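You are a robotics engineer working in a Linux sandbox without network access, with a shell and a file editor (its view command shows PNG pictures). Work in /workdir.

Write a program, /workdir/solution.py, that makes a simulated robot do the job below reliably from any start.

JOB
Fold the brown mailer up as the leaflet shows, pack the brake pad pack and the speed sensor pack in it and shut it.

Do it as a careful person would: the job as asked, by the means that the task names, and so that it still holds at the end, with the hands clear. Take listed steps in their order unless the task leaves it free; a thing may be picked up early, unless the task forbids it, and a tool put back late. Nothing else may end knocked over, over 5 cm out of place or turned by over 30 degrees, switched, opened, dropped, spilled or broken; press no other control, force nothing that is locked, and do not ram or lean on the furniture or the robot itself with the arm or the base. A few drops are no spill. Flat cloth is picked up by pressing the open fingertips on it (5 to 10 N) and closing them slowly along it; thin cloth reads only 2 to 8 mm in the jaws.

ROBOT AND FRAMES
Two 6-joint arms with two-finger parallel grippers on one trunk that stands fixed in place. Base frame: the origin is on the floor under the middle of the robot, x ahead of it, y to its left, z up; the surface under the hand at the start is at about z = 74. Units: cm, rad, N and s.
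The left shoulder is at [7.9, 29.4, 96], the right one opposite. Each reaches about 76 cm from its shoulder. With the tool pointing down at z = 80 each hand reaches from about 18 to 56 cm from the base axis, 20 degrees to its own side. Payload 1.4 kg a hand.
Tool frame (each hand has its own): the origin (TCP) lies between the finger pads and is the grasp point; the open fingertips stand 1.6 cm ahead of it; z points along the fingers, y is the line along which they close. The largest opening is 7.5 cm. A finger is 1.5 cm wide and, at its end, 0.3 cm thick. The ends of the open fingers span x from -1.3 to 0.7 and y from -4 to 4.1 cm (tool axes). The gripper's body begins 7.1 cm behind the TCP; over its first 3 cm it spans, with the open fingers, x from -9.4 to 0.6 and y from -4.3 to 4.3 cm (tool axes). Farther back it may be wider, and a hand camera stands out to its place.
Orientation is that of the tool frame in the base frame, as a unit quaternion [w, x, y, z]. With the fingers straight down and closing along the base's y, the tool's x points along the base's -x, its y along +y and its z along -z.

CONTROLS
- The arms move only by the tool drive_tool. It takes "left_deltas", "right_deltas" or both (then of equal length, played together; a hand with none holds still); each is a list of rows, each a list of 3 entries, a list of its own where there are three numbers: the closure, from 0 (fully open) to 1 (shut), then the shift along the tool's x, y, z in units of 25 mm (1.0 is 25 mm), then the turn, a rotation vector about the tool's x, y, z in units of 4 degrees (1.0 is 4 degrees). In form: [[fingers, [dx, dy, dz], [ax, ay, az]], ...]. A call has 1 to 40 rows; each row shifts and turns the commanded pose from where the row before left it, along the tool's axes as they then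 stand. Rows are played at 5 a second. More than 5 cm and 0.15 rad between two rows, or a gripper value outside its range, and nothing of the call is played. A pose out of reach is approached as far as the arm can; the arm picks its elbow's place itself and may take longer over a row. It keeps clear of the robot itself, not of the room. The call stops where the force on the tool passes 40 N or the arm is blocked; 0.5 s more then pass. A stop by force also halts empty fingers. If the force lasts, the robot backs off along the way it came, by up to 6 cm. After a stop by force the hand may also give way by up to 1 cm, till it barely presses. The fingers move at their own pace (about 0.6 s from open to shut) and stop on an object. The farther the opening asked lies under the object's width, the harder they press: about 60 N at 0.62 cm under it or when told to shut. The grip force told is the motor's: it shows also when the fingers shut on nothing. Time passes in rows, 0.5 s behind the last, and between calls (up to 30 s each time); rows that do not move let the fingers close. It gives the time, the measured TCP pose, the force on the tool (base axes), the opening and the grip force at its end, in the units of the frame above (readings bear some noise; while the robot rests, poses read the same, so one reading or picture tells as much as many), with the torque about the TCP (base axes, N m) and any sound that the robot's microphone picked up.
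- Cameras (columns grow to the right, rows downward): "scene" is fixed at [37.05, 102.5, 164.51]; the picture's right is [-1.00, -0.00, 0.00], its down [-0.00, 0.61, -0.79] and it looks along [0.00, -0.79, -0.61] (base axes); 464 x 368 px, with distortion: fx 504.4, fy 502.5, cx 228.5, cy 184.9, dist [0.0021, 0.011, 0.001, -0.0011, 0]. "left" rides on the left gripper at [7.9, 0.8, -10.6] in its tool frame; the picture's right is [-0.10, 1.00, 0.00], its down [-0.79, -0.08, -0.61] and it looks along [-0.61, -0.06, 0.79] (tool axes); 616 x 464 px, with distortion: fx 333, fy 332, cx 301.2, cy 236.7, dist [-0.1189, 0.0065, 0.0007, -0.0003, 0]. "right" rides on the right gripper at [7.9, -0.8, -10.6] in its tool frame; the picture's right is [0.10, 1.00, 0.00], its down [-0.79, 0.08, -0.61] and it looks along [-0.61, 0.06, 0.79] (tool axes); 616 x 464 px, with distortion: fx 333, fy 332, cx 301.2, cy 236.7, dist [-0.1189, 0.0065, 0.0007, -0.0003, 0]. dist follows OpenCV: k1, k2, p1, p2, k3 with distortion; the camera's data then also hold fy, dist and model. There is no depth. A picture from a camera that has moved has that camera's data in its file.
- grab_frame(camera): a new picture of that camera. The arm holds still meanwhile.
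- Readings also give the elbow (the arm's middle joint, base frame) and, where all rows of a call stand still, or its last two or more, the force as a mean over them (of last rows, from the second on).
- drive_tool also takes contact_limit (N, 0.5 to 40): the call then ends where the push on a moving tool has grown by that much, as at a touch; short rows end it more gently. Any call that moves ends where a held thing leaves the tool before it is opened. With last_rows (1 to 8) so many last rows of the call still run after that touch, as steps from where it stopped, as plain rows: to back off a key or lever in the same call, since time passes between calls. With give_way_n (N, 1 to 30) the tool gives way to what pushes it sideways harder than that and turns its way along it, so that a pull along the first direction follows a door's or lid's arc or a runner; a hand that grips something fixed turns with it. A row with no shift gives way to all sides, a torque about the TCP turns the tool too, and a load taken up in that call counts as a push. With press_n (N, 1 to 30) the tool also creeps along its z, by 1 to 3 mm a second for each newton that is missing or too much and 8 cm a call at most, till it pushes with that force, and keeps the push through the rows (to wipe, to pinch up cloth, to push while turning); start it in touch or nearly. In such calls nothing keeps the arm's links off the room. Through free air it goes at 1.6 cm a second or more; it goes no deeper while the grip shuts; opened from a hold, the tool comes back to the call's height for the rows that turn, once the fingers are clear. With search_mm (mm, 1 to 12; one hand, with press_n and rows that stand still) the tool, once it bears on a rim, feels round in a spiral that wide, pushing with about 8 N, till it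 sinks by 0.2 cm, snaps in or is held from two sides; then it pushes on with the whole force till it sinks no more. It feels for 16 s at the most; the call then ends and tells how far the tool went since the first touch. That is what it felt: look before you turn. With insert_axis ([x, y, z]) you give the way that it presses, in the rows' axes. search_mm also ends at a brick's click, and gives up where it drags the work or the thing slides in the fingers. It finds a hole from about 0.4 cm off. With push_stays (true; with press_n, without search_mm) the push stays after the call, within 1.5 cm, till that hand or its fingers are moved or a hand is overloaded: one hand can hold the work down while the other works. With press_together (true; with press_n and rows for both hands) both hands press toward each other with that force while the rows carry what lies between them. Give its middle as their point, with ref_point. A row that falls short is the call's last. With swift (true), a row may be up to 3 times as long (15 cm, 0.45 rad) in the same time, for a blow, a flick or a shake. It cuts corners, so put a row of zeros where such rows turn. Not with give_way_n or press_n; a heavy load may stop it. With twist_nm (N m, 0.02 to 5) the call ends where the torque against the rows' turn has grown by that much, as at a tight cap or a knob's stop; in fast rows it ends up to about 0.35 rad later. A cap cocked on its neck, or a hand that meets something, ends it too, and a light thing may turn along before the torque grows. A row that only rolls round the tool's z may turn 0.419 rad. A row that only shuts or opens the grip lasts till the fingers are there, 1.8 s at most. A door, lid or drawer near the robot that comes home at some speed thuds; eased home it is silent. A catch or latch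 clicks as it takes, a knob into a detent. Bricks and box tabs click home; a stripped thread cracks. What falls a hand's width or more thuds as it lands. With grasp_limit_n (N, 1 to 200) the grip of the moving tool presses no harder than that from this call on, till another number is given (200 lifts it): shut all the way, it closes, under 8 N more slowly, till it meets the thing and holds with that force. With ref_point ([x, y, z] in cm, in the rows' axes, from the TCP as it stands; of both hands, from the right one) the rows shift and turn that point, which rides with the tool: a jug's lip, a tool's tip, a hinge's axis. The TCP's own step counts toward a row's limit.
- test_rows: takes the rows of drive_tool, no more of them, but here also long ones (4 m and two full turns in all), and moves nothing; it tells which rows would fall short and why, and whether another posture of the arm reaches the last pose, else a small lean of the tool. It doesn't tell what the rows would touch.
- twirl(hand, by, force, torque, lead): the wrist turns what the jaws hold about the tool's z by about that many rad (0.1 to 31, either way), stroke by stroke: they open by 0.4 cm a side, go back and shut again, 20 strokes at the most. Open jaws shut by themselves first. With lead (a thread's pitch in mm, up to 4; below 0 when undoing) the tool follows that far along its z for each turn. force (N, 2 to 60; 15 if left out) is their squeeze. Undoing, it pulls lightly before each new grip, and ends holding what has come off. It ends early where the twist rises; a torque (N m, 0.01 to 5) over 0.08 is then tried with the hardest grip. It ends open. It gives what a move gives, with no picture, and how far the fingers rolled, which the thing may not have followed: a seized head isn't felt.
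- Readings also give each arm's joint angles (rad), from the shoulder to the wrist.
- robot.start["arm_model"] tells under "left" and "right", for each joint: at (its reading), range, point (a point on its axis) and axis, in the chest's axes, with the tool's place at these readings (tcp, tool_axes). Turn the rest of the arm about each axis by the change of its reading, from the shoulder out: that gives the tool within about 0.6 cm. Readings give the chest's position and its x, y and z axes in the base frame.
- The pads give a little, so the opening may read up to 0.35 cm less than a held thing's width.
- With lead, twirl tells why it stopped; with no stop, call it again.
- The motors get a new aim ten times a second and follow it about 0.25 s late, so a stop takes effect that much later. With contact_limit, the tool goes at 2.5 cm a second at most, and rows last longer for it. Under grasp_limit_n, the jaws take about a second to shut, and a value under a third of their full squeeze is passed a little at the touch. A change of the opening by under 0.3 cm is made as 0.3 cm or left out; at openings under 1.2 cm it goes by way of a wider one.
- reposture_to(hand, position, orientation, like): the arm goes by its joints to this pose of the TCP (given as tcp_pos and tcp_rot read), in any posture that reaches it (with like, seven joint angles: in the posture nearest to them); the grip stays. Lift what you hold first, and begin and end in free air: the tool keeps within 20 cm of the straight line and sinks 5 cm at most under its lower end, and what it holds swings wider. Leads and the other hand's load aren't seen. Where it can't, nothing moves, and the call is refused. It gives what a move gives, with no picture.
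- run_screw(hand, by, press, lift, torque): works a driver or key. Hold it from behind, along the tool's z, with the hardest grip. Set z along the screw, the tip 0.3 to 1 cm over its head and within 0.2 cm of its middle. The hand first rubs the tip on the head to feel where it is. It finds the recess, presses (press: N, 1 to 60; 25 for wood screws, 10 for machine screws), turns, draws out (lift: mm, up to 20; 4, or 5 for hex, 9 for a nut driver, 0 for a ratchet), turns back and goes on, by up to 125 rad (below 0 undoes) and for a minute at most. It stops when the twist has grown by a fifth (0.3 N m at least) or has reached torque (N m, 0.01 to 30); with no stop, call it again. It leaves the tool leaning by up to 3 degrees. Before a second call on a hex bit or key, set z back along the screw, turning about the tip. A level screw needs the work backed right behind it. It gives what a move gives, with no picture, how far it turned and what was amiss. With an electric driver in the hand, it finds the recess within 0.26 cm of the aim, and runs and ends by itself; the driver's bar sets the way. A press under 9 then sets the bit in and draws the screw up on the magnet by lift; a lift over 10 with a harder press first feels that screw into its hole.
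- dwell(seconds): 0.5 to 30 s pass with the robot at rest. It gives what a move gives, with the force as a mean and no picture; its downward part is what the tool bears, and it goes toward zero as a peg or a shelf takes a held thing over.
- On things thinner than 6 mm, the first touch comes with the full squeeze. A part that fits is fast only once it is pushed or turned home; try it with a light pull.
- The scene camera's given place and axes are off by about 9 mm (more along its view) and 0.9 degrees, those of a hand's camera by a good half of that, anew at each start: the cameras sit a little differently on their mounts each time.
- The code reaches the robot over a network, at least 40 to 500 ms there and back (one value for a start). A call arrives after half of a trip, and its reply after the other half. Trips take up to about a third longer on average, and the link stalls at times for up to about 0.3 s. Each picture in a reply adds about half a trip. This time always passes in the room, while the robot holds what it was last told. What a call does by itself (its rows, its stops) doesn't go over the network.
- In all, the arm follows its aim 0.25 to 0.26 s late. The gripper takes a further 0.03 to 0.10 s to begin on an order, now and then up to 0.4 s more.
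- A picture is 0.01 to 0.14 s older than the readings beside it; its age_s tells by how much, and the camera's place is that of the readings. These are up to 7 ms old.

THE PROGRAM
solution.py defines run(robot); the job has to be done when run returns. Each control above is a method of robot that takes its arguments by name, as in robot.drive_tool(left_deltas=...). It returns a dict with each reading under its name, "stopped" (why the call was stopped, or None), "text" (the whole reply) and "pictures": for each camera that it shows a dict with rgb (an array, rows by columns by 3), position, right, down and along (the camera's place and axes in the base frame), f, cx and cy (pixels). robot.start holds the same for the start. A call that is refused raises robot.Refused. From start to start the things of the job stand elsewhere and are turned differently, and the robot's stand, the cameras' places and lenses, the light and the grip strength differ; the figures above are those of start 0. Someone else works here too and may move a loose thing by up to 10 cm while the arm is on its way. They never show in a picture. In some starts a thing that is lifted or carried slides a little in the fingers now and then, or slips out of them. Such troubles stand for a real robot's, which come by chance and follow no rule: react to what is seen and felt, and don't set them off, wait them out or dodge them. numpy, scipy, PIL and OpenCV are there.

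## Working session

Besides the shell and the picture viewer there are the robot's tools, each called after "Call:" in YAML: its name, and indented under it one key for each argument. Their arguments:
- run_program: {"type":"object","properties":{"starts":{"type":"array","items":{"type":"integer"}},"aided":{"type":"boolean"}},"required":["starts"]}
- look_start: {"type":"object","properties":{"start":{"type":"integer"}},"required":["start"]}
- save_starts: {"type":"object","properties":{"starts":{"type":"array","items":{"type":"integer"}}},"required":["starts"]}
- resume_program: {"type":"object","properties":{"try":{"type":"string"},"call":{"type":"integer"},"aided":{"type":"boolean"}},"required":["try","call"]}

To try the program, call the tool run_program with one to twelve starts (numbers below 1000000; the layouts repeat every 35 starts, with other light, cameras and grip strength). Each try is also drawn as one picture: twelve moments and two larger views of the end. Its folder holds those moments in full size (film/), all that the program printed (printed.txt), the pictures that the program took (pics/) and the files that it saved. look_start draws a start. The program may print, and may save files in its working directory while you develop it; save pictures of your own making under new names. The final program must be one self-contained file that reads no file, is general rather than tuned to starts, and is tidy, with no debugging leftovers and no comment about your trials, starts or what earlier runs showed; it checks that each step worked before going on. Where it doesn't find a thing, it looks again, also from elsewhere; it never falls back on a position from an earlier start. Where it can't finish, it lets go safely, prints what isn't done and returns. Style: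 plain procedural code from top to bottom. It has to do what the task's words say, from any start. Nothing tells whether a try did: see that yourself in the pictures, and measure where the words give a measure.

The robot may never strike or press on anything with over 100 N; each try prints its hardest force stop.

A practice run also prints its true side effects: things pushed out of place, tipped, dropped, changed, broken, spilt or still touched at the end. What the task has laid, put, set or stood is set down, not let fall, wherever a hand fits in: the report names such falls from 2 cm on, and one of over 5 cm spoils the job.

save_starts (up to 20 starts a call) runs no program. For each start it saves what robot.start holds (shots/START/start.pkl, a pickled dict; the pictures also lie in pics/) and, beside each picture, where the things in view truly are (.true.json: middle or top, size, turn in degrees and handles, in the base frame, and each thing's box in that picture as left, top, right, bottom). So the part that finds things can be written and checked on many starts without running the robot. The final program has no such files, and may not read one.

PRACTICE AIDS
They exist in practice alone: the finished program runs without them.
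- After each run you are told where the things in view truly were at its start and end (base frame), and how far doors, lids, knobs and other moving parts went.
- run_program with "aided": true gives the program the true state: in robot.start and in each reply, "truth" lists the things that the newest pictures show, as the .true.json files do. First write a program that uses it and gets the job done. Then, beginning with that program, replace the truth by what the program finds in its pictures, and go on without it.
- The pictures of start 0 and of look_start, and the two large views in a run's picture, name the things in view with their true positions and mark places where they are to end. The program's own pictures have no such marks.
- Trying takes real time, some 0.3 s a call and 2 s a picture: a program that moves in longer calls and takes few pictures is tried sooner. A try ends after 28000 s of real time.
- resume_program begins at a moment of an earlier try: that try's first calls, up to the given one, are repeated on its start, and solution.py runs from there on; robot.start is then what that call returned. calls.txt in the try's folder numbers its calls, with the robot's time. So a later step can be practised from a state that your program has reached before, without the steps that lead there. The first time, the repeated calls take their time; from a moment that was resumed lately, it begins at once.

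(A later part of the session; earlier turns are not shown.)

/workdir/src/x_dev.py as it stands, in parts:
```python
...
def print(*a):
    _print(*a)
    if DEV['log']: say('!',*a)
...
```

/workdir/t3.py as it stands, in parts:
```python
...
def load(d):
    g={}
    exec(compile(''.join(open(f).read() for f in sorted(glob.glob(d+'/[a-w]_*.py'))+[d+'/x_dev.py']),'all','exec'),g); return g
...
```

Call:
run_program:
  starts: [2000,2001,2002,2003,2004,2005,2006,2007,2008,2009,2010,2011]

```text
start 2000: the program ran to its end; ended at 1475 s after 766 calls; force stops 1, the hardest at 40 N; side effects: none; picture: runs/173_start2000/film.png
truly, at the start (base frame, cm): brown mailer middle [48.9, -6.0, 74.1], turned -7.0 degrees; brake pad pack middle [33.6, 19.2, 74.8], turned -171.0 degrees; brown mailer inside top [49.0, -5.6, 74.3], turned -7.0 degrees; speed sensor pack middle [41.5, -25.2, 74.8], turned 113.0 degrees; brown mailer left front ear middle [36.5, -13.0, 74.1], turned to -0.0 degrees (shut 90.0, open 0.0); brown mailer left back ear middle [38.5, 3.7, 74.1], turned to 0.0 degrees (shut 90.0, open 0.0); brown mailer left lid wing middle [40.6, 12.1, 74.1], turned to 0.0 degrees (shut 90.0, open 0.0); brown mailer left inner wall middle [30.4, -3.9, 74.1], turned to 0.0 degrees (shut 90.0, open 0.0); brown mailer left wall top middle [33.5, -4.2, 74.1], turned to 0.0 degrees (shut 90.0, open 0.0); brown mailer left outer wall middle [36.7, -4.6, 74.1], turned to -0.0 degrees (shut 90.0, open 0.0); brown mailer front wall middle [47.9, -14.5, 74.1], turned to 0.0 degrees (shut 90.0, open 0.0); brown mailer back wall middle [49.9, 2.5, 74.1], turned to -0.0 degrees (shut 90.0, open 0.0); brown mailer lid middle [50.9, 10.8, 74.1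], turned to -0.0 degrees (shut 90.0, open 0.0); brown mailer tuck flap middle [51.8, 18.8, 74.1], turned to -0.0 degrees (shut 90.0, open 0.0); brown mailer right front ear middle [59.4, -15.7, 74.1], turned to -0.0 degrees (shut 90.0, open 0.0); brown mailer right lid wing middle [61.1, 9.8, 74.1], turned to 0.0 degrees (shut 90.0, open 0.0)
truly, at the end (base frame, cm): brown mailer left wall top middle [38.9, 8.1, 80.0], turned to 81.6 degrees (shut 90.0, open 0.0); brown mailer right wall top middle [37.2, -9.9, 80.0], turned to 81.7 degrees (shut 90.0, open 0.0); brown mailer left outer wall middle [39.0, 8.4, 77.1], turned to 89.6 degrees (shut 90.0, open 0.0); brown mailer right outer wall middle [37.1, -10.2, 77.1], turned to 89.6 degrees (shut 90.0, open 0.0); brown mailer left inner wall middle [38.9, 7.7, 77.2], turned to 97.6 degrees (shut 90.0, open 0.0); brown mailer left lid wing middle [38.9, 7.1, 77.6], turned to 93.1 degrees (shut 90.0, open 0.0); brown mailer right inner wall middle [37.2, -9.5, 77.2], turned to 97.5 degrees (shut 90.0, open 0.0); brown mailer right lid wing middle [37.3, -9.0, 77.6], turned to 92.6 degrees (shut 90.0, open 0.0); brown mailer lid middle [38.1, -0.9, 79.7], turned to 91.1 degrees (shut 90.0, open 0.0); brown mailer back wall middle [43.6, -1.4, 77.1], turned to 91.1 degrees (shut 90.0, open 0.0); brown mailer tuck flap middle [32.7, -0.4, 77.0], turned to 89.5 degrees (shut 90.0, open 0.0); brown mailer front wall middle [32.4, -0.3, 77.0], turned to 89.4 degrees (shut 90.0, open 0.0)
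truly, parts that move: brown mailer left front ear turns from 90 (shut) to 0 (open) degrees: -0 at the start, -25.2 to 170.9 on the way, 89.5 at the end; brown mailer left back ear turns from 90 (shut) to 0 (open) degrees: 0 at the start, -0.4 to 154.3 on the way, 89.5 at the end; brown mailer left lid wing turns from 90 (shut) to 0 (open) degrees: 0 at the start, 0 to 165.2 on the way, 93.1 at the end; brown mailer left inner wall turns from 90 (shut) to 0 (open) degrees: 0 at the start, 0 to 110.8 on the way, 97.6 at the end; brown mailer left wall top turns from 90 (shut) to 0 (open) degrees: 0 at the start, 0 to 99.5 on the way, 81.6 at the end; brown mailer left outer wall turns from 90 (shut) to 0 (open) degrees: -0 at the start, -2.1 to 90.5 on the way, 89.6 at the end; brown mailer front wall turns from 90 (shut) to 0 (open) degrees: 0 at the start, -12.1 to 147.1 on the way, 89.4 at the end; brown mailer back wall turns from 90 (shut) to 0 (open) degrees: -0 at the start, -0.1 to 137 on the way, 91.1 at the end

start 2001: the program ran to its end; ended at 1386 s after 741 calls; force stops 0; side effects: none; picture: runs/173_start2001/film.png
truly, at the start (base frame, cm): brown mailer middle [43.7, -11.3, 74.1], turned -117.0 degrees; brake pad pack middle [55.4, 14.2, 74.8], turned -55.0 degrees; brown mailer inside top [44.1, -11.5, 74.3], turned -117.0 degrees; speed sensor pack middle [52.9, -39.2, 74.8], turned 157.0 degrees; brown mailer right inner wall middle [35.2, -27.9, 74.1], turned to 0.0 degrees (shut 90.0, open 0.0); folded riding shorts middle [48.8, 69.0, 76.4], turned -89.0 degrees; brown mailer right wall top middle [36.7, -25.1, 74.1], turned to 0.0 degrees (shut 90.0, open 0.0); folded riding shorts middle [48.1, 69.3, 74.8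], turned -91.0 degrees; brown mailer right outer wall middle [38.1, -22.2, 74.1], turned to -0.0 degrees (shut 90.0, open 0.0); brown mailer right back ear middle [46.0, -25.4, 74.1], turned to 0.0 degrees (shut 90.0, open 0.0)
truly, at the end (base frame, cm): brown mailer right wall top middle [35.1, -10.3, 80.0], turned to 81.6 degrees (shut 90.0, open 0.0); brown mailer left wall top middle [36.0, 7.7, 80.0], turned to 80.6 degrees (shut 90.0, open 0.0); brown mailer right outer wall middle [35.1, -10.6, 77.1], turned to 89.6 degrees (shut 90.0, open 0.0); brown mailer right lid wing middle [35.1, -9.4, 77.8], turned to 92.6 degrees (shut 90.0, open 0.0); brown mailer left outer wall middle [36.1, 8.0, 77.1], turned to 89.6 degrees (shut 90.0, open 0.0); brown mailer left lid wing middle [36.0, 6.9, 77.8], turned to 90.1 degrees (shut 90.0, open 0.0); brown mailer left inner wall middle [36.0, 7.3, 77.2], turned to 98.6 degrees (shut 90.0, open 0.0); brown mailer lid middle [35.6, -1.3, 79.9], turned to 89.1 degrees (shut 90.0, open 0.0); brown mailer back wall middle [41.2, -1.6, 77.1], turned to 91.0 degrees (shut 90.0, open 0.0); brown mailer tuck flap middle [30.2, -1.0, 77.4], turned to 90.5 degrees (shut 90.0, open 0.0); brown mailer front wall middle [29.9, -1.0, 77.0], turned to 89.4 degrees (shut 90.0, open 0.0)
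truly, parts that move: brown mailer right inner wall turns from 90 (shut) to 0 (open) degrees: 0 at the start, 0 to 110.1 on the way, 97.6 at the end; brown mailer right wall top turns from 90 (shut) to 0 (open) degrees: 0 at the start, -1.1 to 98.6 on the way, 81.6 at the end; brown mailer right outer wall turns from 90 (shut) to 0 (open) degrees: -0 at the start, -1.3 to 90.5 on the way, 89.6 at the end; brown mailer right back ear turns from 90 (shut) to 0 (open) degrees: 0 at the start, -0.3 to 149.8 on the way, 89.5 at the end; brown mailer left front ear turns from 90 (shut) to 0 (open) degrees: -0 at the start, -16.1 to 167.5 on the way, 89.5 at the end; brown mailer left inner wall turns from 90 (shut) to 0 (open) degrees: 0 at the start, 0 to 111.2 on the way, 98.6 at the end; brown mailer left wall top turns from 90 (shut) to 0 (open) degrees: 0 at the start, 0 to 99.4 on the way, 80.6 at the end; brown mailer left outer wall turns from 90 (shut) to 0 (open) degrees: -0 at the start, -1.8 to 90.5 on the way, 89.6 at the end

start 2002: the program ran to its end; ended at 1635 s after 795 calls; force stops 0; side effects: none; picture: runs/173_start2002/film.png
truly, at the start (base frame, cm): brown mailer middle [30.7, -22.2, 74.1], turned -129.0 degrees; brake pad pack middle [58.4, -17.5, 74.8], turned -28.0 degrees; brown mailer inside top [31.0, -22.4, 74.3], turned -129.0 degrees; speed sensor pack middle [24.6, -50.2, 74.8], turned -131.0 degrees; brown mailer right lid wing middle [37.5, -40.9, 74.1], turned to 0.0 degrees (shut 90.0, open 0.0); brown mailer right back ear middle [30.1, -36.4, 74.1], turned to 0.0 degrees (shut 90.0, open 0.0); brown mailer right wall top middle [21.0, -34.3, 74.1], turned to 0.0 degrees (shut 90.0, open 0.0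); brown mailer right inner wall middle [19.0, -36.7, 74.1], turned to 0.0 degrees (shut 90.0, open 0.0); brown mailer right outer wall middle [23.0, -31.7, 74.1], turned to -0.0 degrees (shut 90.0, open 0.0); brown mailer lid middle [43.9, -32.8, 74.1], turned to -0.0 degrees (shut 90.0, open 0.0); brown mailer back wall middle [37.4, -27.5, 74.1], turned to -0.0 degrees (shut 90.0, open 0.0); brown mailer tuck flap middle [50.2, -37.8, 74.1], turned to -0.0 degrees (shut 90.0, open 0.0); brown mailer right front ear middle [16.9, -25.9, 74.1], turned to -0.0 degrees (shut 90.0, open 0.0); brown mailer left lid wing middle [50.4, -24.8, 74.1], turned to 0.0 degrees (shut 90.0, open 0.0); brown mailer front wall middle [24.0, -16.8, 74.1], turned to 0.0 degrees (shut 90.0, open 0.0); brown mailer left back ear middle [44.4, -18.5, 74.1], turned to 0.0 degrees (shut 90.0, open 0.0)
truly, at the end (base frame, cm): brown mailer right wall top middle [42.6, -14.8, 80.0], turned to 81.8 degrees (shut 90.0, open 0.0); brown mailer right lid wing middle [42.6, -14.0, 77.8], turned to 89.8 degrees (shut 90.0, open 0.0); brown mailer right outer wall middle [42.6, -15.1, 77.1], turned to 89.6 degrees (shut 90.0, open 0.0); brown mailer right inner wall middle [42.6, -14.4, 77.2], turned to 97.4 degrees (shut 90.0, open 0.0); brown mailer left wall top middle [43.4, 3.2, 80.0], turned to 80.8 degrees (shut 90.0, open 0.0); brown mailer lid middle [43.0, -5.8, 79.9], turned to 89.1 degrees (shut 90.0, open 0.0); brown mailer left outer wall middle [43.4, 3.5, 77.1], turned to 89.6 degrees (shut 90.0, open 0.0); brown mailer left lid wing middle [43.3, 2.4, 77.8], turned to 88.9 degrees (shut 90.0, open 0.0); brown mailer left inner wall middle [43.3, 2.8, 77.2], turned to 98.4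 degrees (shut 90.0, open 0.0); brown mailer tuck flap middle [37.6, -5.6, 77.4], turned to 90.5 degrees (shut 90.0, open 0.0); brown mailer front wall middle [37.3, -5.6, 77.0], turned to 89.4 degrees (shut 90.0, open 0.0); brown mailer back wall middle [48.6, -6.0, 77.1], turned to 91.0 degrees (shut 90.0, open 0.0); leaflet middle [67.4, -43.6, 87.3], turned -120.0 degrees
truly, parts that move: brown mailer right lid wing turns from 90 (shut) to 0 (open) degrees: 0 at the start, 0 to 159.6 on the way, 89.8 at the end; brown mailer right back ear turns from 90 (shut) to 0 (open) degrees: 0 at the start, -0.1 to 151.3 on the way, 89.5 at the end; brown mailer right wall top turns from 90 (shut) to 0 (open) degrees: 0 at the start, 0 to 98.7 on the way, 81.8 at the end; brown mailer right inner wall turns from 90 (shut) to 0 (open) degrees: 0 at the start, 0 to 110.6 on the way, 97.4 at the end; brown mailer right outer wall turns from 90 (shut) to 0 (open) degrees: -0 at the start, -1.2 to 90.5 on the way, 89.6 at the end; brown mailer lid turns from 90 (shut) to 0 (open) degrees: -0 at the start, -3.9 to 91.5 on the way, 89.1 at the end; brown mailer back wall turns from 90 (shut) to 0 (open) degrees: -0 at the start, -0 to 135.3 on the way, 91 at the end; brown mailer tuck flap turns from 90 (shut) to 0 (open) degrees: -0 at the start, -1.5 to 138.7 on the way, 90.5 at the end

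start 2003: the program ran to its end; ended at 1562 s after 757 calls; force stops 0; side effects: none; picture: runs/173_start2003/film.png
truly, at the start (base frame, cm): brown mailer middle [48.6, 2.2, 74.1], turned -58.0 degrees; brake pad pack middle [48.8, 26.4, 74.8], turned 90.0 degrees; brown mailer inside top [49.0, 2.4, 74.3], turned -58.0 degrees; speed sensor pack middle [52.7, -37.0, 74.8], turned -38.0 degrees; folded riding shorts middle [53.8, 74.0, 76.4], turned -89.0 degrees; folded riding shorts middle [53.1, 74.3, 74.8], turned -91.0 degrees; brown mailer left inner wall middle [38.8, 18.1, 74.1], turned to 0.0 degrees (shut 90.0, open 0.0); brown mailer left wall top middle [40.5, 15.4, 74.1], turned to 0.0 degrees (shut 90.0, open 0.0)
truly, at the end (base frame, cm): brown mailer left wall top middle [41.4, 10.2, 80.0], turned to 81.2 degrees (shut 90.0, open 0.0); brown mailer right wall top middle [43.4, -7.7, 80.0], turned to 81.9 degrees (shut 90.0, open 0.0); brown mailer left outer wall middle [41.4, 10.6, 77.1], turned to 89.6 degrees (shut 90.0, open 0.0); brown mailer left lid wing middle [41.5, 9.3, 77.8], turned to 93.1 degrees (shut 90.0, open 0.0); brown mailer left inner wall middle [41.5, 9.9, 77.2], turned to 98.0 degrees (shut 90.0, open 0.0); brown mailer right outer wall middle [43.4, -8.0, 77.1], turned to 89.6 degrees (shut 90.0, open 0.0); brown mailer right lid wing middle [43.3, -6.9, 77.8], turned to 89.9 degrees (shut 90.0, open 0.0); brown mailer right inner wall middle [43.3, -7.3, 77.2], turned to 97.4 degrees (shut 90.0, open 0.0); brown mailer lid middle [42.5, 1.3, 80.0], turned to 89.0 degrees (shut 90.0, open 0.0); brown mailer tuck flap middle [37.1, 0.7, 77.4], turned to 90.6 degrees (shut 90.0, open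 0.0); brown mailer front wall middle [36.8, 0.7, 77.0], turned to 89.4 degrees (shut 90.0, open 0.0); brown mailer back wall middle [48.0, 1.9, 77.1], turned to 90.9 degrees (shut 90.0, open 0.0)
truly, parts that move: brown mailer left inner wall turns from 90 (shut) to 0 (open) degrees: 0 at the start, 0 to 105.4 on the way, 98 at the end; brown mailer left wall top turns from 90 (shut) to 0 (open) degrees: 0 at the start, 0 to 99.3 on the way, 81.2 at the end; brown mailer left back ear turns from 90 (shut) to 0 (open) degrees: 0 at the start, -3.3 to 153.9 on the way, 89.5 at the end; brown mailer left outer wall turns from 90 (shut) to 0 (open) degrees: -0 at the start, -1.5 to 90.5 on the way, 89.6 at the end; brown mailer left lid wing turns from 90 (shut) to 0 (open) degrees: 0 at the start, -0.1 to 162.7 on the way, 93.1 at the end; brown mailer left front ear turns from 90 (shut) to 0 (open) degrees: -0 at the start, -23.3 to 169.8 on the way, 89.5 at the end; brown mailer back wall turns from 90 (shut) to 0 (open) degrees: -0 at the start, -0 to 136.1 on the way, 90.9 at the end; brown mailer lid turns from 90 (shut) to 0 (open) degrees: -0 at the start, -3.5 to 91.5 on the way, 89 at the end
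fold the back ear: the hands need more room for this
fold a wing: the hands need more room for this

start 2004: the program ran to its end; ended at 1247 s after 680 calls; force stops 0; side effects: none; picture: runs/173_start2004/film.png
truly, at the start (base frame, cm): brown mailer middle [40.2, 9.8, 74.1], turned 155.0 degrees; brake pad pack middle [37.3, 33.0, 74.8], turned 123.0 degrees; brown mailer inside top [40.0, 9.5, 74.3], turned 155.0 degrees; speed sensor pack middle [52.9, -28.7, 74.8], turned 92.0 degrees; brown mailer right front ear middle [33.4, 22.3, 74.1], turned to -0.0 degrees (shut 90.0, open 0.0); brown mailer right outer wall middle [29.1, 15.0, 74.1], turned to -0.0 degrees (shut 90.0, open 0.0); brown mailer right wall top middle [26.2, 16.4, 74.1], turned to 0.0 degrees (shut 90.0, open 0.0); brown mailer right inner wall middle [23.3, 17.7, 74.1], turned to 0.0 degrees (shut 90.0, open 0.0); brown mailer front wall middle [43.8, 17.5, 74.1], turned to 0.0 degrees (shut 90.0, open 0.0); brown mailer right back ear middle [26.2, 7.1, 74.1], turned to 0.0 degrees (shut 90.0, open 0.0); brown mailer back wall middle [36.6, 2.1, 74.1], turned to -0.0 degrees (shut 90.0, open 0.0); brown mailer left front ear middle [54.2, 12.6, 74.1], turned to -0.0 degrees (shut 90.0, open 0.0); brown mailer right lid wing middle [23.6, -1.2, 74.1], turned to 0.0 degrees (shut 90.0, open 0.0); brown mailer left outer wall middle [51.3, 4.6, 74.1], turned to -0.0 degrees (shut 90.0, open 0.0); brown mailer lid middle [33.0, -5.5, 74.1], turned to -0.0 degrees (shut 90.0, open 0.0); brown mailer left wall top middle [54.2, 3.3, 74.1], turned to 0.0 degrees (shut 90.0, open 0.0)
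truly, at the end (base frame, cm): brown mailer left wall top middle [39.7, 8.0, 80.0], turned to 81.9 degrees (shut 90.0, open 0.0); brown mailer right wall top middle [38.9, -10.0, 80.0], turned to 81.8 degrees (shut 90.0, open 0.0); brown mailer left outer wall middle [39.7, 8.3, 77.1], turned to 89.6 degrees (shut 90.0, open 0.0); brown mailer right outer wall middle [38.9, -10.3, 77.1], turned to 89.6 degrees (shut 90.0, open 0.0); brown mailer left inner wall middle [39.7, 7.6, 77.2], turned to 97.3 degrees (shut 90.0, open 0.0); brown mailer left lid wing middle [39.7, 7.1, 77.6], turned to 93.2 degrees (shut 90.0, open 0.0); brown mailer right lid wing middle [39.0, -9.1, 77.6], turned to 91.9 degrees (shut 90.0, open 0.0); brown mailer right inner wall middle [38.9, -9.6, 77.2], turned to 97.4 degrees (shut 90.0, open 0.0); brown mailer lid middle [39.4, -1.0, 79.8], turned to 91.0 degrees (shut 90.0, open 0.0); brown mailer tuck flap middle [34.0, -0.8, 77.0], turned to 88.5 degrees (shut 90.0, open 0.0); brown mailer front wall middle [33.7, -0.7, 77.0], turned to 89.4 degrees (shut 90.0, open 0.0); brown mailer back wall middle [44.9, -1.2, 77.1], turned to 91.0 degrees (shut 90.0, open 0.0)
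truly, parts that move: brown mailer right front ear turns from 90 (shut) to 0 (open) degrees: -0 at the start, -20.9 to 167.7 on the way, 89.5 at the end; brown mailer right outer wall turns from 90 (shut) to 0 (open) degrees: -0 at the start, -1.6 to 90.5 on the way, 89.6 at the end; brown mailer right wall top turns from 90 (shut) to 0 (open) degrees: 0 at the start, -0.4 to 99.5 on the way, 81.8 at the end; brown mailer right inner wall turns from 90 (shut) to 0 (open) degrees: 0 at the start, -0.3 to 107.8 on the way, 97.4 at the end; brown mailer front wall turns from 90 (shut) to 0 (open) degrees: 0 at the start, -10.2 to 145.6 on the way, 89.4 at the end; brown mailer right back ear turns from 90 (shut) to 0 (open) degrees: 0 at the start, -0.1 to 147.6 on the way, 89.5 at the end; brown mailer back wall turns from 90 (shut) to 0 (open) degrees: -0 at the start, -0 to 135.5 on the way, 91 at the end; brown mailer left front ear turns from 90 (shut) to 0 (open) degrees: -0 at the start, -20.9 to 166.2 on the way, 89.5 at the end

start 2005: the program ran to its end; ended at 1498 s after 694 calls; force stops 0; side effects: none; picture: runs/173_start2005/film.png
truly, at the start (base frame, cm): brown mailer middle [35.9, -4.0, 74.1], turned -82.0 degrees; brake pad pack middle [31.2, 25.1, 74.8], turned 37.0 degrees; brown mailer inside top [36.3, -4.0, 74.3], turned -82.0 degrees; speed sensor pack middle [54.0, -39.9, 74.8], turned -1.0 degrees; brown mailer left outer wall middle [34.1, 8.1, 74.1], turned to -0.0 degrees (shut 90.0, open 0.0); brown mailer left wall top middle [33.6, 11.3, 74.1], turned to 0.0 degrees (shut 90.0, open 0.0); brown mailer left inner wall middle [33.1, 14.4, 74.1], turned to 0.0 degrees (shut 90.0, open 0.0); brown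 mailer left front ear middle [25.9, 6.1, 74.1], turned to -0.0 degrees (shut 90.0, open 0.0); brown mailer left back ear middle [42.5, 8.6, 74.1], turned to 0.0 degrees (shut 90.0, open 0.0); brown mailer front wall middle [27.4, -5.3, 74.1], turned to 0.0 degrees (shut 90.0, open 0.0); brown mailer back wall middle [44.4, -2.8, 74.1], turned to -0.0 degrees (shut 90.0, open 0.0); brown mailer left lid wing middle [51.2, 8.7, 74.1], turned to 0.0 degrees (shut 90.0, open 0.0); brown mailer lid middle [52.6, -1.5, 74.1], turned to -0.0 degrees (shut 90.0, open 0.0); brown mailer right front ear middle [29.2, -16.6, 74.1], turned to -0.0 degrees (shut 90.0, open 0.0); brown mailer right outer wall middle [37.7, -16.1, 74.1], turned to -0.0 degrees (shut 90.0, open 0.0); brown mailer right back ear middle [45.9, -14.2, 74.1], turned to 0.0 degrees (shut 90.0, open 0.0)
truly, at the end (base frame, cm): brown mailer left wall top middle [38.3, 9.6, 80.0], turned to 81.8 degrees (shut 90.0, open 0.0); brown mailer right wall top middle [38.7, -8.5, 80.0], turned to 82.9 degrees (shut 90.0, open 0.0); brown mailer left outer wall middle [38.3, 9.9, 77.1], turned to 89.6 degrees (shut 90.0, open 0.0); brown mailer left lid wing middle [38.4, 8.7, 77.7], turned to 92.1 degrees (shut 90.0, open 0.0); brown mailer left inner wall middle [38.3, 9.2, 77.2], turned to 97.5 degrees (shut 90.0, open 0.0); brown mailer right outer wall middle [38.7, -8.8, 77.1], turned to 89.6 degrees (shut 90.0, open 0.0); brown mailer right lid wing middle [38.7, -7.6, 77.7], turned to 92.5 degrees (shut 90.0, open 0.0); brown mailer right inner wall middle [38.7, -8.1, 77.2], turned to 96.3 degrees (shut 90.0, open 0.0); brown mailer lid middle [38.6, 0.5, 79.8], turned to 90.8 degrees (shut 90.0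, open 0.0); brown mailer back wall middle [44.1, 0.7, 77.1], turned to 91.0 degrees (shut 90.0, open 0.0); brown mailer front wall middle [32.8, 0.4, 77.0], turned to 89.4 degrees (shut 90.0, open 0.0)
truly, parts that move: brown mailer left outer wall turns from 90 (shut) to 0 (open) degrees: -0 at the start, -4.2 to 90.5 on the way, 89.6 at the end; brown mailer left wall top turns from 90 (shut) to 0 (open) degrees: 0 at the start, -0.5 to 99.4 on the way, 81.8 at the end; brown mailer left inner wall turns from 90 (shut) to 0 (open) degrees: 0 at the start, -0.6 to 109.5 on the way, 97.5 at the end; brown mailer left front ear turns from 90 (shut) to 0 (open) degrees: -0 at the start, -24.5 to 167.4 on the way, 89.5 at the end; brown mailer left back ear turns from 90 (shut) to 0 (open) degrees: 0 at the start, 0 to 157.9 on the way, 89.5 at the end; brown mailer front wall turns from 90 (shut) to 0 (open) degrees: 0 at the start, -11.6 to 146.9 on the way, 89.4 at the end; brown mailer back wall turns from 90 (shut) to 0 (open) degrees: -0 at the start, -0 to 136 on the way, 91 at the end; brown mailer left lid wing turns from 90 (shut) to 0 (open) degrees: 0 at the start, 0 to 161.1 on the way, 92.1 at the end

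start 2006: the program ran to its end; ended at 1368 s after 705 calls; force stops 0; side effects: none; picture: runs/173_start2006/film.png
truly, at the start (base frame, cm): brown mailer middle [42.0, -9.7, 74.1], turned -89.0 degrees; brake pad pack middle [57.9, 17.4, 74.8], turned 6.0 degrees; brown mailer inside top [42.4, -9.7, 74.3], turned -89.0 degrees; speed sensor pack middle [52.7, -36.0, 74.8], turned 84.0 degrees; brown mailer right inner wall middle [42.2, -28.3, 74.1], turned to 0.0 degrees (shut 90.0, open 0.0); folded riding shorts middle [43.8, 74.0, 76.4], turned -89.0 degrees; folded riding shorts middle [43.1, 74.3, 74.8], turned -91.0 degrees; brown mailer right front ear middle [33.7, -21.3, 74.1], turned to -0.0 degrees (shut 90.0, open 0.0); brown mailer right wall top middle [42.2, -25.2, 74.1], turned to 0.0 degrees (shut 90.0, open 0.0); brown mailer right outer wall middle [42.2, -21.9, 74.1], turned to -0.0 degrees (shut 90.0, open 0.0); brown mailer left inner wall middle [41.8, 9.0, 74.1], turned to 0.0 degrees (shut 90.0, open 0.0); brown mailer right back ear middle [50.6, -21.1, 74.1], turned to 0.0 degrees (shut 90.0, open 0.0)
truly, at the end (base frame, cm): brown mailer right wall top middle [38.6, -9.0, 80.0], turned to 82.3 degrees (shut 90.0, open 0.0); brown mailer left wall top middle [38.3, 9.1, 80.0], turned to 82.1 degrees (shut 90.0, open 0.0); brown mailer right outer wall middle [38.6, -9.3, 77.1], turned to 89.6 degrees (shut 90.0, open 0.0); brown mailer left outer wall middle [38.3, 9.4, 77.1], turned to 89.6 degrees (shut 90.0, open 0.0); brown mailer right inner wall middle [38.6, -8.6, 77.2], turned to 96.9 degrees (shut 90.0, open 0.0); brown mailer right lid wing middle [38.6, -8.0, 77.7], turned to 92.8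 degrees (shut 90.0, open 0.0); brown mailer left lid wing middle [38.4, 8.2, 77.7], turned to 92.6 degrees (shut 90.0, open 0.0); brown mailer left inner wall middle [38.3, 8.7, 77.2], turned to 97.1 degrees (shut 90.0, open 0.0); brown mailer lid middle [38.5, 0.1, 79.8], turned to 90.8 degrees (shut 90.0, open 0.0); brown mailer tuck flap middle [33.1, 0.0, 77.1], turned to 88.8 degrees (shut 90.0, open 0.0); brown mailer front wall middle [32.8, 0.0, 77.0], turned to 89.4 degrees (shut 90.0, open 0.0); brown mailer back wall middle [44.0, 0.1, 77.1], turned to 91.0 degrees (shut 90.0, open 0.0)
truly, parts that move: brown mailer right inner wall turns from 90 (shut) to 0 (open) degrees: 0 at the start, 0 to 99.3 on the way, 96.9 at the end; brown mailer right front ear turns from 90 (shut) to 0 (open) degrees: -0 at the start, -19.5 to 168.5 on the way, 89.5 at the end; brown mailer right wall top turns from 90 (shut) to 0 (open) degrees: 0 at the start, -0.9 to 99.3 on the way, 82.3 at the end; brown mailer right outer wall turns from 90 (shut) to 0 (open) degrees: -0 at the start, -1.6 to 90.5 on the way, 89.6 at the end; brown mailer left inner wall turns from 90 (shut) to 0 (open) degrees: 0 at the start, 0 to 108.9 on the way, 97.1 at the end; brown mailer right back ear turns from 90 (shut) to 0 (open) degrees: 0 at the start, 0 to 150.1 on the way, 89.5 at the end; brown mailer left wall top turns from 90 (shut) to 0 (open) degrees: 0 at the start, 0 to 99.6 on the way, 82.1 at the end; brown mailer left outer wall turns from 90 (shut) to 0 (open) degrees: -0 at the start, -0.9 to 90.5 on the way, 89.6 at the end

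start 2007: the program ran to its end; ended at 1356 s after 689 calls; force stops 0; side effects: none; picture: runs/173_start2007/film.png
truly, at the start (base frame, cm): brown mailer middle [44.7, -10.4, 74.1], turned 6.0 degrees; brake pad pack middle [41.2, 39.2, 74.8], turned -28.0 degrees; brown mailer inside top [44.7, -10.0, 74.3], turned 6.0 degrees; speed sensor pack middle [44.1, -31.5, 74.8], turned -56.0 degrees; folded riding shorts middle [38.8, 79.0, 76.4], turned -89.0 degrees; folded riding shorts middle [38.1, 79.3, 74.8], turned -91.0 degrees; brown mailer left front ear middle [34.2, -20.0, 74.1], turned to -0.0 degrees (shut 90.0, open 0.0); brown mailer tuck flap middle [42.0, 14.4, 74.1], turned to -0.0 degrees (shut 90.0, open 0.0); brown mailer front wall middle [45.6, -18.9, 74.1], turned to 0.0 degrees (shut 90.0, open 0.0)
truly, at the end (base frame, cm): brown mailer left wall top middle [40.4, 8.9, 80.0], turned to 83.4 degrees (shut 90.0, open 0.0); brown mailer right wall top middle [40.2, -9.2, 80.0], turned to 84.6 degrees (shut 90.0, open 0.0); brown mailer left outer wall middle [40.4, 9.2, 77.1], turned to 89.6 degrees (shut 90.0, open 0.0); brown mailer left lid wing middle [40.4, 8.0, 77.7], turned to 90.4 degrees (shut 90.0, open 0.0); brown mailer left inner wall middle [40.4, 8.5, 77.2], turned to 95.8 degrees (shut 90.0, open 0.0); brown mailer right outer wall middle [40.2, -9.5, 77.1], turned to 89.5 degrees (shut 90.0, open 0.0); brown mailer right lid wing middle [40.2, -8.2, 77.7], turned to 93.9 degrees (shut 90.0, open 0.0); brown mailer lid middle [40.4, -0.1, 79.8], turned to 90.4 degrees (shut 90.0, open 0.0); brown mailer tuck flap middle [34.9, -0.1, 77.1], turned to 89.2 degrees (shut 90.0, open 0.0);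 brown mailer front wall middle [34.6, -0.1, 77.0], turned to 89.4 degrees (shut 90.0, open 0.0); brown mailer back wall middle [45.9, -0.2, 77.1], turned to 91.0 degrees (shut 90.0, open 0.0)
truly, parts that move: brown mailer left front ear turns from 90 (shut) to 0 (open) degrees: -0 at the start, -17.5 to 168.8 on the way, 89.5 at the end; brown mailer tuck flap turns from 90 (shut) to 0 (open) degrees: -0 at the start, -0 to 140.4 on the way, 89.2 at the end; brown mailer front wall turns from 90 (shut) to 0 (open) degrees: 0 at the start, -9.3 to 144.5 on the way, 89.4 at the end; brown mailer lid turns from 90 (shut) to 0 (open) degrees: -0 at the start, -1.4 to 91.5 on the way, 90.4 at the end; brown mailer left lid wing turns from 90 (shut) to 0 (open) degrees: 0 at the start, 0 to 162.3 on the way, 90.4 at the end; brown mailer right lid wing turns from 90 (shut) to 0 (open) degrees: 0 at the start, 0 to 163.9 on the way, 93.9 at the end; brown mailer back wall turns from 90 (shut) to 0 (open) degrees: -0 at the start, -0 to 136 on the way, 91 at the end; brown mailer right back ear turns from 90 (shut) to 0 (open) degrees: 0 at the start, -0.3 to 154.2 on the way, 89.5 at the end

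start 2008: the program ran to its end; ended at 1970 s after 1005 calls; force stops 0; side effects: none; picture: runs/173_start2008/film.png
truly, at the start (base frame, cm): brown mailer middle [27.2, 40.3, 74.1], turned -170.0 degrees; brake pad pack middle [1.4, 56.0, 74.8], turned -91.0 degrees; brown mailer inside top [27.3, 39.9, 74.3], turned -170.0 degrees; speed sensor pack middle [40.5, 9.7, 74.8], turned -143.0 degrees; brown mailer left outer wall middle [39.3, 42.4, 74.1], turned to -0.0 degrees (shut 90.0, open 0.0); brown mailer left back ear middle [40.0, 34.0, 74.1], turned to 0.0 degrees (shut 90.0, open 0.0); brown mailer left wall top middle [42.5, 43.0, 74.1], turned to 0.0 degrees (shut 90.0, open 0.0); brown mailer back wall middle [28.7, 31.8, 74.1], turned to -0.0 degrees (shut 90.0, open 0.0); brown mailer left inner wall middle [45.6, 43.5, 74.1], turned to 0.0 degrees (shut 90.0, open 0.0); brown mailer left front ear middle [37.1, 50.5, 74.1], turned to -0.0 degrees (shut 90.0, open 0.0); brown mailer front wall middle [25.8, 48.7, 74.1], turned to 0.0 degrees (shut 90.0, open 0.0); brown mailer tuck flap middle [31.6, 15.7, 74.1], turned to -0.0 degrees (shut 90.0, open 0.0); brown mailer left lid wing middle [40.4, 25.3, 74.1], turned to 0.0 degrees (shut 90.0, open 0.0); brown mailer lid middle [30.2, 23.6, 74.1], turned to -0.0 degrees (shut 90.0, open 0.0); leaflet middle [47.2, 61.8, 87.3], turned -40.0 degrees; brown mailer right outer wall middle [15.2, 38.1, 74.1], turned to -0.0 degrees (shut 90.0, open 0.0)
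truly, at the end (base frame, cm): brown mailer left wall top middle [39.4, 37.7, 80.0], turned to 81.5 degrees (shut 90.0, open 0.0); brown mailer left lid wing middle [39.1, 36.8, 77.7], turned to 94.0 degrees (shut 90.0, open 0.0); brown mailer left inner wall middle [39.3, 37.3, 77.2], turned to 97.7 degrees (shut 90.0, open 0.0); brown mailer left outer wall middle [39.5, 38.0, 77.1], turned to 89.6 degrees (shut 90.0, open 0.0); brown mailer lid middle [36.6, 29.1, 79.9], turned to 90.1 degrees (shut 90.0, open 0.0); brown mailer tuck flap middle [31.4, 30.8, 77.2], turned to 89.5 degrees (shut 90.0, open 0.0); brown mailer front wall middle [31.2, 30.9, 77.0], turned to 89.4 degrees (shut 90.0, open 0.0); brown mailer back wall middle [41.9, 27.3, 77.1], turned to 90.9 degrees (shut 90.0, open 0.0); leaflet middle [47.6, 62.1, 87.3], turned -40.0 degrees; brown mailer right wall top middle [33.7, 20.6, 80.0], turned to 82.3 degrees (shut 90.0, open 0.0); brown mailer right inner wall middle [33.8, 20.9, 77.2], turned to 96.9 degrees (shut 90.0, open 0.0); brown mailer right outer wall middle [33.6, 20.3, 77.1], turned to 89.6 degrees (shut 90.0, open 0.0)
truly, parts that move: brown mailer left outer wall turns from 90 (shut) to 0 (open) degrees: -0 at the start, -0.9 to 90.5 on the way, 89.6 at the end; brown mailer left back ear turns from 90 (shut) to 0 (open) degrees: 0 at the start, -1.5 to 152.6 on the way, 89.5 at the end; brown mailer left wall top turns from 90 (shut) to 0 (open) degrees: 0 at the start, 0 to 99.6 on the way, 81.5 at the end; brown mailer back wall turns from 90 (shut) to 0 (open) degrees: -0 at the start, -0 to 135.6 on the way, 90.9 at the end; brown mailer left inner wall turns from 90 (shut) to 0 (open) degrees: 0 at the start, 0 to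 108.1 on the way, 97.7 at the end; brown mailer left front ear turns from 90 (shut) to 0 (open) degrees: -0 at the start, -25.1 to 169.6 on the way, 89.5 at the end; brown mailer front wall turns from 90 (shut) to 0 (open) degrees: 0 at the start, -12.6 to 147.5 on the way, 89.4 at the end; brown mailer tuck flap turns from 90 (shut) to 0 (open) degrees: -0 at the start, -0.2 to 135.4 on the way, 89.5 at the end
set the speed sensor pack aside: the left hand was held up
set the speed sensor pack aside: the pack has moved
fold the back ear: the hands need more room for this
fold the front ear: the hands need more room for this
fold the back ear: the hands need more room for this
raise a side wall: the hands need more room for this
lock a side wall: the right hand was held up
lock a side wall: the hands need more room for this
lock a side wall: the right hand was held up
lock a side wall: the hands need more room for this
lock a side wall: the hands need more room for this
fold a wing: the hands need more room for this
fold a wing: the hands need more room for this

start 2009: the program ran to its end; ended at 1353 s after 699 calls; force stops 1, the hardest at 40 N; side effects: none; picture: runs/173_start2009/film.png
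truly, at the start (base frame, cm): brown mailer middle [48.8, 8.5, 74.1], turned -155.0 degrees; brake pad pack middle [40.3, 27.3, 74.8], turned 148.0 degrees; brown mailer inside top [49.0, 8.2, 74.3], turned -155.0 degrees; speed sensor pack middle [44.1, -21.9, 74.8], turned -3.0 degrees; brown mailer right inner wall middle [31.9, 0.7, 74.1], turned to 0.0 degrees (shut 90.0, open 0.0); brown mailer right wall top middle [34.8, 2.0, 74.1], turned to 0.0 degrees (shut 90.0, open 0.0); brown mailer right outer wall middle [37.7, 3.4, 74.1], turned to -0.0 degrees (shut 90.0, open 0.0); brown mailer right back ear middle [42.0, -3.9, 74.1], turned to 0.0 degrees (shut 90.0, open 0.0); brown mailer right front ear middle [34.8, 11.3, 74.1], turned to -0.0 degrees (shut 90.0, open 0.0); brown mailer right lid wing middle [46.6, -11.3, 74.1], turned to 0.0 degrees (shut 90.0, open 0.0); brown mailer front wall middle [45.2, 16.3, 74.1], turned to 0.0 degrees (shut 90.0, open 0.0); brown mailer back wall middle [52.4, 0.8, 74.1], turned to -0.0 degrees (shut 90.0, open 0.0); brown mailer lid middle [56.0, -6.8, 74.1], turned to -0.0 degrees (shut 90.0, open 0.0); brown mailer left front ear middle [55.7, 21.0, 74.1], turned to -0.0 degrees (shut 90.0, open 0.0); brown mailer tuck flap middle [59.4, -14.1, 74.1], turned to -0.0 degrees (shut 90.0, open 0.0); brown mailer left outer wall middle [59.9, 13.7, 74.1], turned to -0.0 degrees (shut 90.0, open 0.0)
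truly, at the end (base frame, cm): brown mailer right wall top middle [38.3, -9.3, 80.0], turned to 82.7 degrees (shut 90.0, open 0.0); brown mailer left wall top middle [39.2, 8.7, 80.0], turned to 81.7 degrees (shut 90.0, open 0.0); brown mailer right outer wall middle [38.3, -9.6, 77.1], turned to 89.6 degrees (shut 90.0, open 0.0); brown mailer left outer wall middle [39.2, 9.1, 77.1], turned to 89.6 degrees (shut 90.0, open 0.0); brown mailer right inner wall middle [38.3, -8.9, 77.2], turned to 96.5 degrees (shut 90.0, open 0.0); brown mailer right lid wing middle [38.4, -8.4, 77.6], turned to 92.8 degrees (shut 90.0, open 0.0); brown mailer left lid wing middle [39.2, 7.9, 77.6], turned to 91.4 degrees (shut 90.0, open 0.0); brown mailer lid middle [38.8, -0.3, 79.7], turned to 91.4 degrees (shut 90.0, open 0.0); brown mailer front wall middle [33.0, 0.0, 77.0], turned to 89.4 degrees (shut 90.0, open 0.0); brown mailer tuck flap middle [33.3, 0.0, 76.9], turned to 88.2 degrees (shut 90.0, open 0.0); brown mailer back wall middle [44.3, -0.5, 77.1], turned to 91.0 degrees (shut 90.0, open 0.0)
truly, parts that move: brown mailer right inner wall turns from 90 (shut) to 0 (open) degrees: 0 at the start, 0 to 109.4 on the way, 96.5 at the end; brown mailer right wall top turns from 90 (shut) to 0 (open) degrees: 0 at the start, -1.1 to 99.3 on the way, 82.7 at the end; brown mailer right outer wall turns from 90 (shut) to 0 (open) degrees: -0 at the start, -1.8 to 90.5 on the way, 89.6 at the end; brown mailer right back ear turns from 90 (shut) to 0 (open) degrees: 0 at the start, -0.2 to 150.9 on the way, 89.5 at the end; brown mailer right front ear turns from 90 (shut) to 0 (open) degrees: -0 at the start, -16.8 to 170.3 on the way, 89.5 at the end; brown mailer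 right lid wing turns from 90 (shut) to 0 (open) degrees: 0 at the start, 0 to 164.2 on the way, 92.8 at the end; brown mailer front wall turns from 90 (shut) to 0 (open) degrees: 0 at the start, -10 to 144.1 on the way, 89.4 at the end; brown mailer back wall turns from 90 (shut) to 0 (open) degrees: -0 at the start, -0 to 136.2 on the way, 91 at the end

start 2010: the program ran to its end; ended at 1444 s after 770 calls; force stops 0; side effects: none; picture: runs/173_start2010/film.png
truly, at the start (base frame, cm): brown mailer middle [37.4, -19.6, 74.1], turned -140.0 degrees; brake pad pack middle [56.8, 2.9, 74.8], turned 11.0 degrees; brown mailer inside top [37.6, -19.9, 74.3], turned -140.0 degrees; speed sensor pack middle [23.9, -45.9, 74.8], turned -55.0 degrees; brown mailer right back ear middle [34.0, -33.5, 74.1], turned to 0.0 degrees (shut 90.0, open 0.0); brown mailer right lid wing middle [40.4, -39.3, 74.1], turned to 0.0 degrees (shut 90.0, open 0.0); brown mailer right wall top middle [25.5, -29.6, 74.1], turned to 0.0 degrees (shut 90.0, open 0.0); brown mailer right inner wall middle [23.1, -31.6, 74.1], turned to 0.0 degrees (shut 90.0, open 0.0); brown mailer right outer wall middle [28.0, -27.5, 74.1], turned to -0.0 degrees (shut 90.0, open 0.0); brown mailer back wall middle [42.9, -26.2, 74.1], turned to -0.0 degrees (shut 90.0, open 0.0); brown mailer lid middle [48.2, -32.6, 74.1], turned to -0.0 degrees (shut 90.0, open 0.0); brown mailer right front ear middle [23.2, -20.5, 74.1], turned to -0.0 degrees (shut 90.0, open 0.0); brown mailer tuck flap middle [53.4, -38.8, 74.1], turned to -0.0 degrees (shut 90.0, open 0.0); brown mailer front wall middle [31.9, -13.1, 74.1], turned to 0.0 degrees (shut 90.0, open 0.0); brown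 mailer left lid wing middle [56.2, -26.1, 74.1], turned to 0.0 degrees (shut 90.0, open 0.0); brown mailer left back ear middle [51.6, -18.7, 74.1], turned to 0.0 degrees (shut 90.0, open 0.0)
truly, at the end (base frame, cm): brown mailer right wall top middle [43.2, -14.8, 80.0], turned to 81.4 degrees (shut 90.0, open 0.0); brown mailer right outer wall middle [43.2, -15.1, 77.1], turned to 89.6 degrees (shut 90.0, open 0.0); brown mailer right lid wing middle [43.2, -13.9, 77.7], turned to 92.8 degrees (shut 90.0, open 0.0); brown mailer right inner wall middle [43.2, -14.4, 77.2], turned to 97.8 degrees (shut 90.0, open 0.0); brown mailer left wall top middle [43.4, 3.2, 80.0], turned to 80.5 degrees (shut 90.0, open 0.0); brown mailer lid middle [43.4, -5.8, 79.9], turned to 89.9 degrees (shut 90.0, open 0.0); brown mailer left outer wall middle [43.4, 3.6, 77.1], turned to 89.6 degrees (shut 90.0, open 0.0); brown mailer tuck flap middle [37.9, -5.7, 77.2], turned to 89.7 degrees (shut 90.0, open 0.0); brown mailer left lid wing middle [43.4, 2.3, 77.7], turned to 92.5 degrees (shut 90.0, open 0.0); brown mailer left inner wall middle [43.4, 2.8, 77.2], turned to 98.7 degrees (shut 90.0, open 0.0); brown mailer front wall middle [37.6, -5.7, 77.0], turned to 89.4 degrees (shut 90.0, open 0.0); brown mailer back wall middle [48.9, -5.9, 77.1], turned to 91.0 degrees (shut 90.0, open 0.0); leaflet middle [65.2, -52.1, 87.3], turned -135.0 degrees
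truly, parts that move: brown mailer right back ear turns from 90 (shut) to 0 (open) degrees: 0 at the start, -4.1 to 154.5 on the way, 89.5 at the end; brown mailer right lid wing turns from 90 (shut) to 0 (open) degrees: 0 at the start, 0 to 163.6 on the way, 92.8 at the end; brown mailer right wall top turns from 90 (shut) to 0 (open) degrees: 0 at the start, 0 to 98.9 on the way, 81.4 at the end; brown mailer right inner wall turns from 90 (shut) to 0 (open) degrees: 0 at the start, 0 to 111.6 on the way, 97.8 at the end; brown mailer right outer wall turns from 90 (shut) to 0 (open) degrees: -0 at the start, -1.1 to 90.6 on the way, 89.6 at the end; brown mailer back wall turns from 90 (shut) to 0 (open) degrees: -0 at the start, -0 to 135.2 on the way, 91 at the end; brown mailer lid turns from 90 (shut) to 0 (open) degrees: -0 at the start, -4 to 91.5 on the way, 89.9 at the end; brown mailer right front ear turns from 90 (shut) to 0 (open) degrees: -0 at the start, -24.6 to 170.8 on the way, 89.5 at the end
set the brake pad pack aside: the right hand was held up

start 2011: the program ran to its end; ended at 1491 s after 729 calls; force stops 0; side effects: none; picture: runs/173_start2011/film.png
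truly, at the start (base frame, cm): brown mailer middle [39.9, -3.4, 74.1], turned -119.0 degrees; brake pad pack middle [46.4, 26.5, 74.8], turned 48.0 degrees; brown mailer inside top [40.3, -3.5, 74.3], turned -119.0 degrees; speed sensor pack middle [28.6, -32.4, 74.8], turned -78.0 degrees; brown mailer right inner wall middle [30.9, -19.7, 74.1], turned to 0.0 degrees (shut 90.0, open 0.0); brown mailer right wall top middle [32.4, -16.9, 74.1], turned to 0.0 degrees (shut 90.0, open 0.0); brown mailer right outer wall middle [34.0, -14.1, 74.1], turned to -0.0 degrees (shut 90.0, open 0.0); brown mailer right front ear middle [27.0, -9.3, 74.1], turned to -0.0 degrees (shut 90.0, open 0.0); brown mailer right back ear middle [41.8, -17.5, 74.1], turned to 0.0 degrees (shut 90.0, open 0.0); brown mailer front wall middle [32.5, 0.8, 74.1], turned to 0.0 degrees (shut 90.0, open 0.0); brown mailer right lid wing middle [49.9, -20.6, 74.1], turned to 0.0 degrees (shut 90.0, open 0.0); brown mailer back wall middle [47.4, -7.5, 74.1], turned to -0.0 degrees (shut 90.0, open 0.0); brown mailer lid middle [54.8, -11.5, 74.1], turned to -0.0 degrees (shut 90.0, open 0.0); brown mailer left front ear middle [38.1, 10.8, 74.1], turned to -0.0 degrees (shut 90.0, open 0.0); brown mailer left outer wall middle [45.8, 7.4, 74.1], turned to -0.0 degrees (shut 90.0, open 0.0); brown mailer left back ear middle [52.8, 2.6, 74.1], turned to 0.0 degrees (shut 90.0, open 0.0)
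truly, at the end (base frame, cm): brown mailer left wall top middle [41.5, 9.2, 80.0], turned to 81.5 degrees (shut 90.0, open 0.0); brown mailer right wall top middle [42.3, -8.9, 80.0], turned to 82.5 degrees (shut 90.0, open 0.0); brown mailer left outer wall middle [41.5, 9.5, 77.1], turned to 89.6 degrees (shut 90.0, open 0.0); brown mailer left lid wing middle [41.5, 8.2, 77.8], turned to 92.9 degrees (shut 90.0, open 0.0); brown mailer left inner wall middle [41.5, 8.8, 77.2], turned to 97.7 degrees (shut 90.0, open 0.0); brown mailer right outer wall middle [42.3, -9.2, 77.1], turned to 89.6 degrees (shut 90.0, open 0.0); brown mailer right lid wing middle [42.3, -8.0, 77.8], turned to 91.6 degrees (shut 90.0, open 0.0); brown mailer lid middle [42.0, 0.1, 79.9], turned to 89.8 degrees (shut 90.0, open 0.0); brown mailer tuck flap middle [36.5, -0.1, 77.3], turned to 89.8 degrees (shut 90.0, open 0.0); brown mailer front wall middle [36.2, -0.1, 77.0], turned to 89.4 degrees (shut 90.0, open 0.0); brown mailer back wall middle [47.5, 0.4, 77.1], turned to 91.0 degrees (shut 90.0, open 0.0); leaflet middle [75.1, 9.5, 87.3], turned -79.0 degrees
truly, parts that move: brown mailer right inner wall turns from 90 (shut) to 0 (open) degrees: 0 at the start, 0 to 108.7 on the way, 96.7 at the end; brown mailer right wall top turns from 90 (shut) to 0 (open) degrees: 0 at the start, -0.9 to 99.3 on the way, 82.5 at the end; brown mailer right outer wall turns from 90 (shut) to 0 (open) degrees: -0 at the start, -1 to 90.5 on the way, 89.6 at the end; brown mailer right front ear turns from 90 (shut) to 0 (open) degrees: -0 at the start, -17.4 to 166.5 on the way, 89.5 at the end; brown mailer right back ear turns from 90 (shut) to 0 (open) degrees: 0 at the start, -0.4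 to 153.3 on the way, 89.5 at the end; brown mailer front wall turns from 90 (shut) to 0 (open) degrees: 0 at the start, -8.8 to 144.4 on the way, 89.4 at the end; brown mailer right lid wing turns from 90 (shut) to 0 (open) degrees: 0 at the start, 0 to 161.1 on the way, 91.6 at the end; brown mailer back wall turns from 90 (shut) to 0 (open) degrees: -0 at the start, -0.1 to 135.6 on the way, 91 at the end
pack the brake pad pack: the left hand was held up
```

```bash
cd /workdir; cp solution.py old/final_173.py; cp -r src old/src_173; tail -12 runs/172_start87/log.txt | cut -c1-220; python3 - <<'E'
import pickle,glob
for run in ('172_start87','172_start208','172_start88','172_start86'):
    print(run)
    for f in sorted(glob.glob('/workdir/runs/%s/obs_*.pkl'%run))[-5:]:
        d=pickle.load(open(f,'rb'))
        print('  ',[(round(r['t']),[round(t['now'],1) for t in (r['truth'] or []) if t['name']=='brown mailer lid']) for r in d['raws']])
E
```

```text
t1212  obs674 lr 0.93  [ 41.1   0.3 -88.7] err[ 0.9 -0.6 -0.5] tuck=124/132 lid=57/56 wing+=88/91 wing-=88/92 
t1212 slid [0.1 0.2 0.4]
t1217  obs680 lr 0.93  [ 41.5   0.4 -88.5] err[ 0.9 -0.6 -0.5] tuck=119/128 lid=66/65 wing-=88/92 
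t1217 slid [0.5 0.  0.1]
t1273  obs707 lr 0.90  [ 41.6  -0.1 -88.5] err[ 0.8 -0.6 -0.7] wing-=88/92 
t1273 MARK shut the lid call 707
t1290  obs710 r 0.88  [ 41.4  -0.1 -88.2] err[ 0.5 -0.6 -0.3] lid=83/89 
t1307  obs713 l 0.91  [ 41.3  -0.1 -88.5] err[ 0.4 -0.6 -0.7] wing-=88/92 lid=81/89 
t1307 gapes [-1.2 -1.2]
t1307 DONE shut_lid front=90 back=90 lid=84 tuck=92 fe+=90 be+=90 wing+=89 outer+=90 top+=82 inner+=98 fe-=90 be-=90 wing-=88 outer-=90 top-=82 inner-=98
t1307 MARK shut_lid call 713
t1317   TRUE end [ 40.8   0.5 -87.8] front?=90 back?=91 lid?=89 tuck?=92 fe+=90 be+=90 wing+=91 outer+=90 top+=82 inner+=97 fe-=90 be-=90 wing-=92 outer-=90 top-=82 inner-=97
172_start87
   [(1212, [55.5]), (1212, [55.6])]
   [(1217, [64.8]), (1217, [65.3])]
   [(1273, []), (1273, [])]
   [(1282, [89.2])]
   [(1299, [89.2])]
172_start208
   [(1659, [51.8]), (1659, [51.8])]
   [(1662, [61.3]), (1662, [61.3])]
   [(1712, [90.2]), (1712, [90.2])]
   [(1716, [90.2])]
   [(1722, [90.2])]
172_start88
   [(1331, [49.2]), (1331, [49.2])]
   [(1339, [64.6]), (1339, [64.6])]
   [(1396, []), (1396, [90.4])]
   [(1406, [90.4])]
   [(1424, [90.4])]
172_start86
   [(1273, [49.7]), (1273, [49.9])]
   [(1278, [64.9]), (1278, [65.0])]
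   [(1330, []), (1330, [90.5])]
   [(1338, [90.5])]
   [(1355, [90.5])]
```

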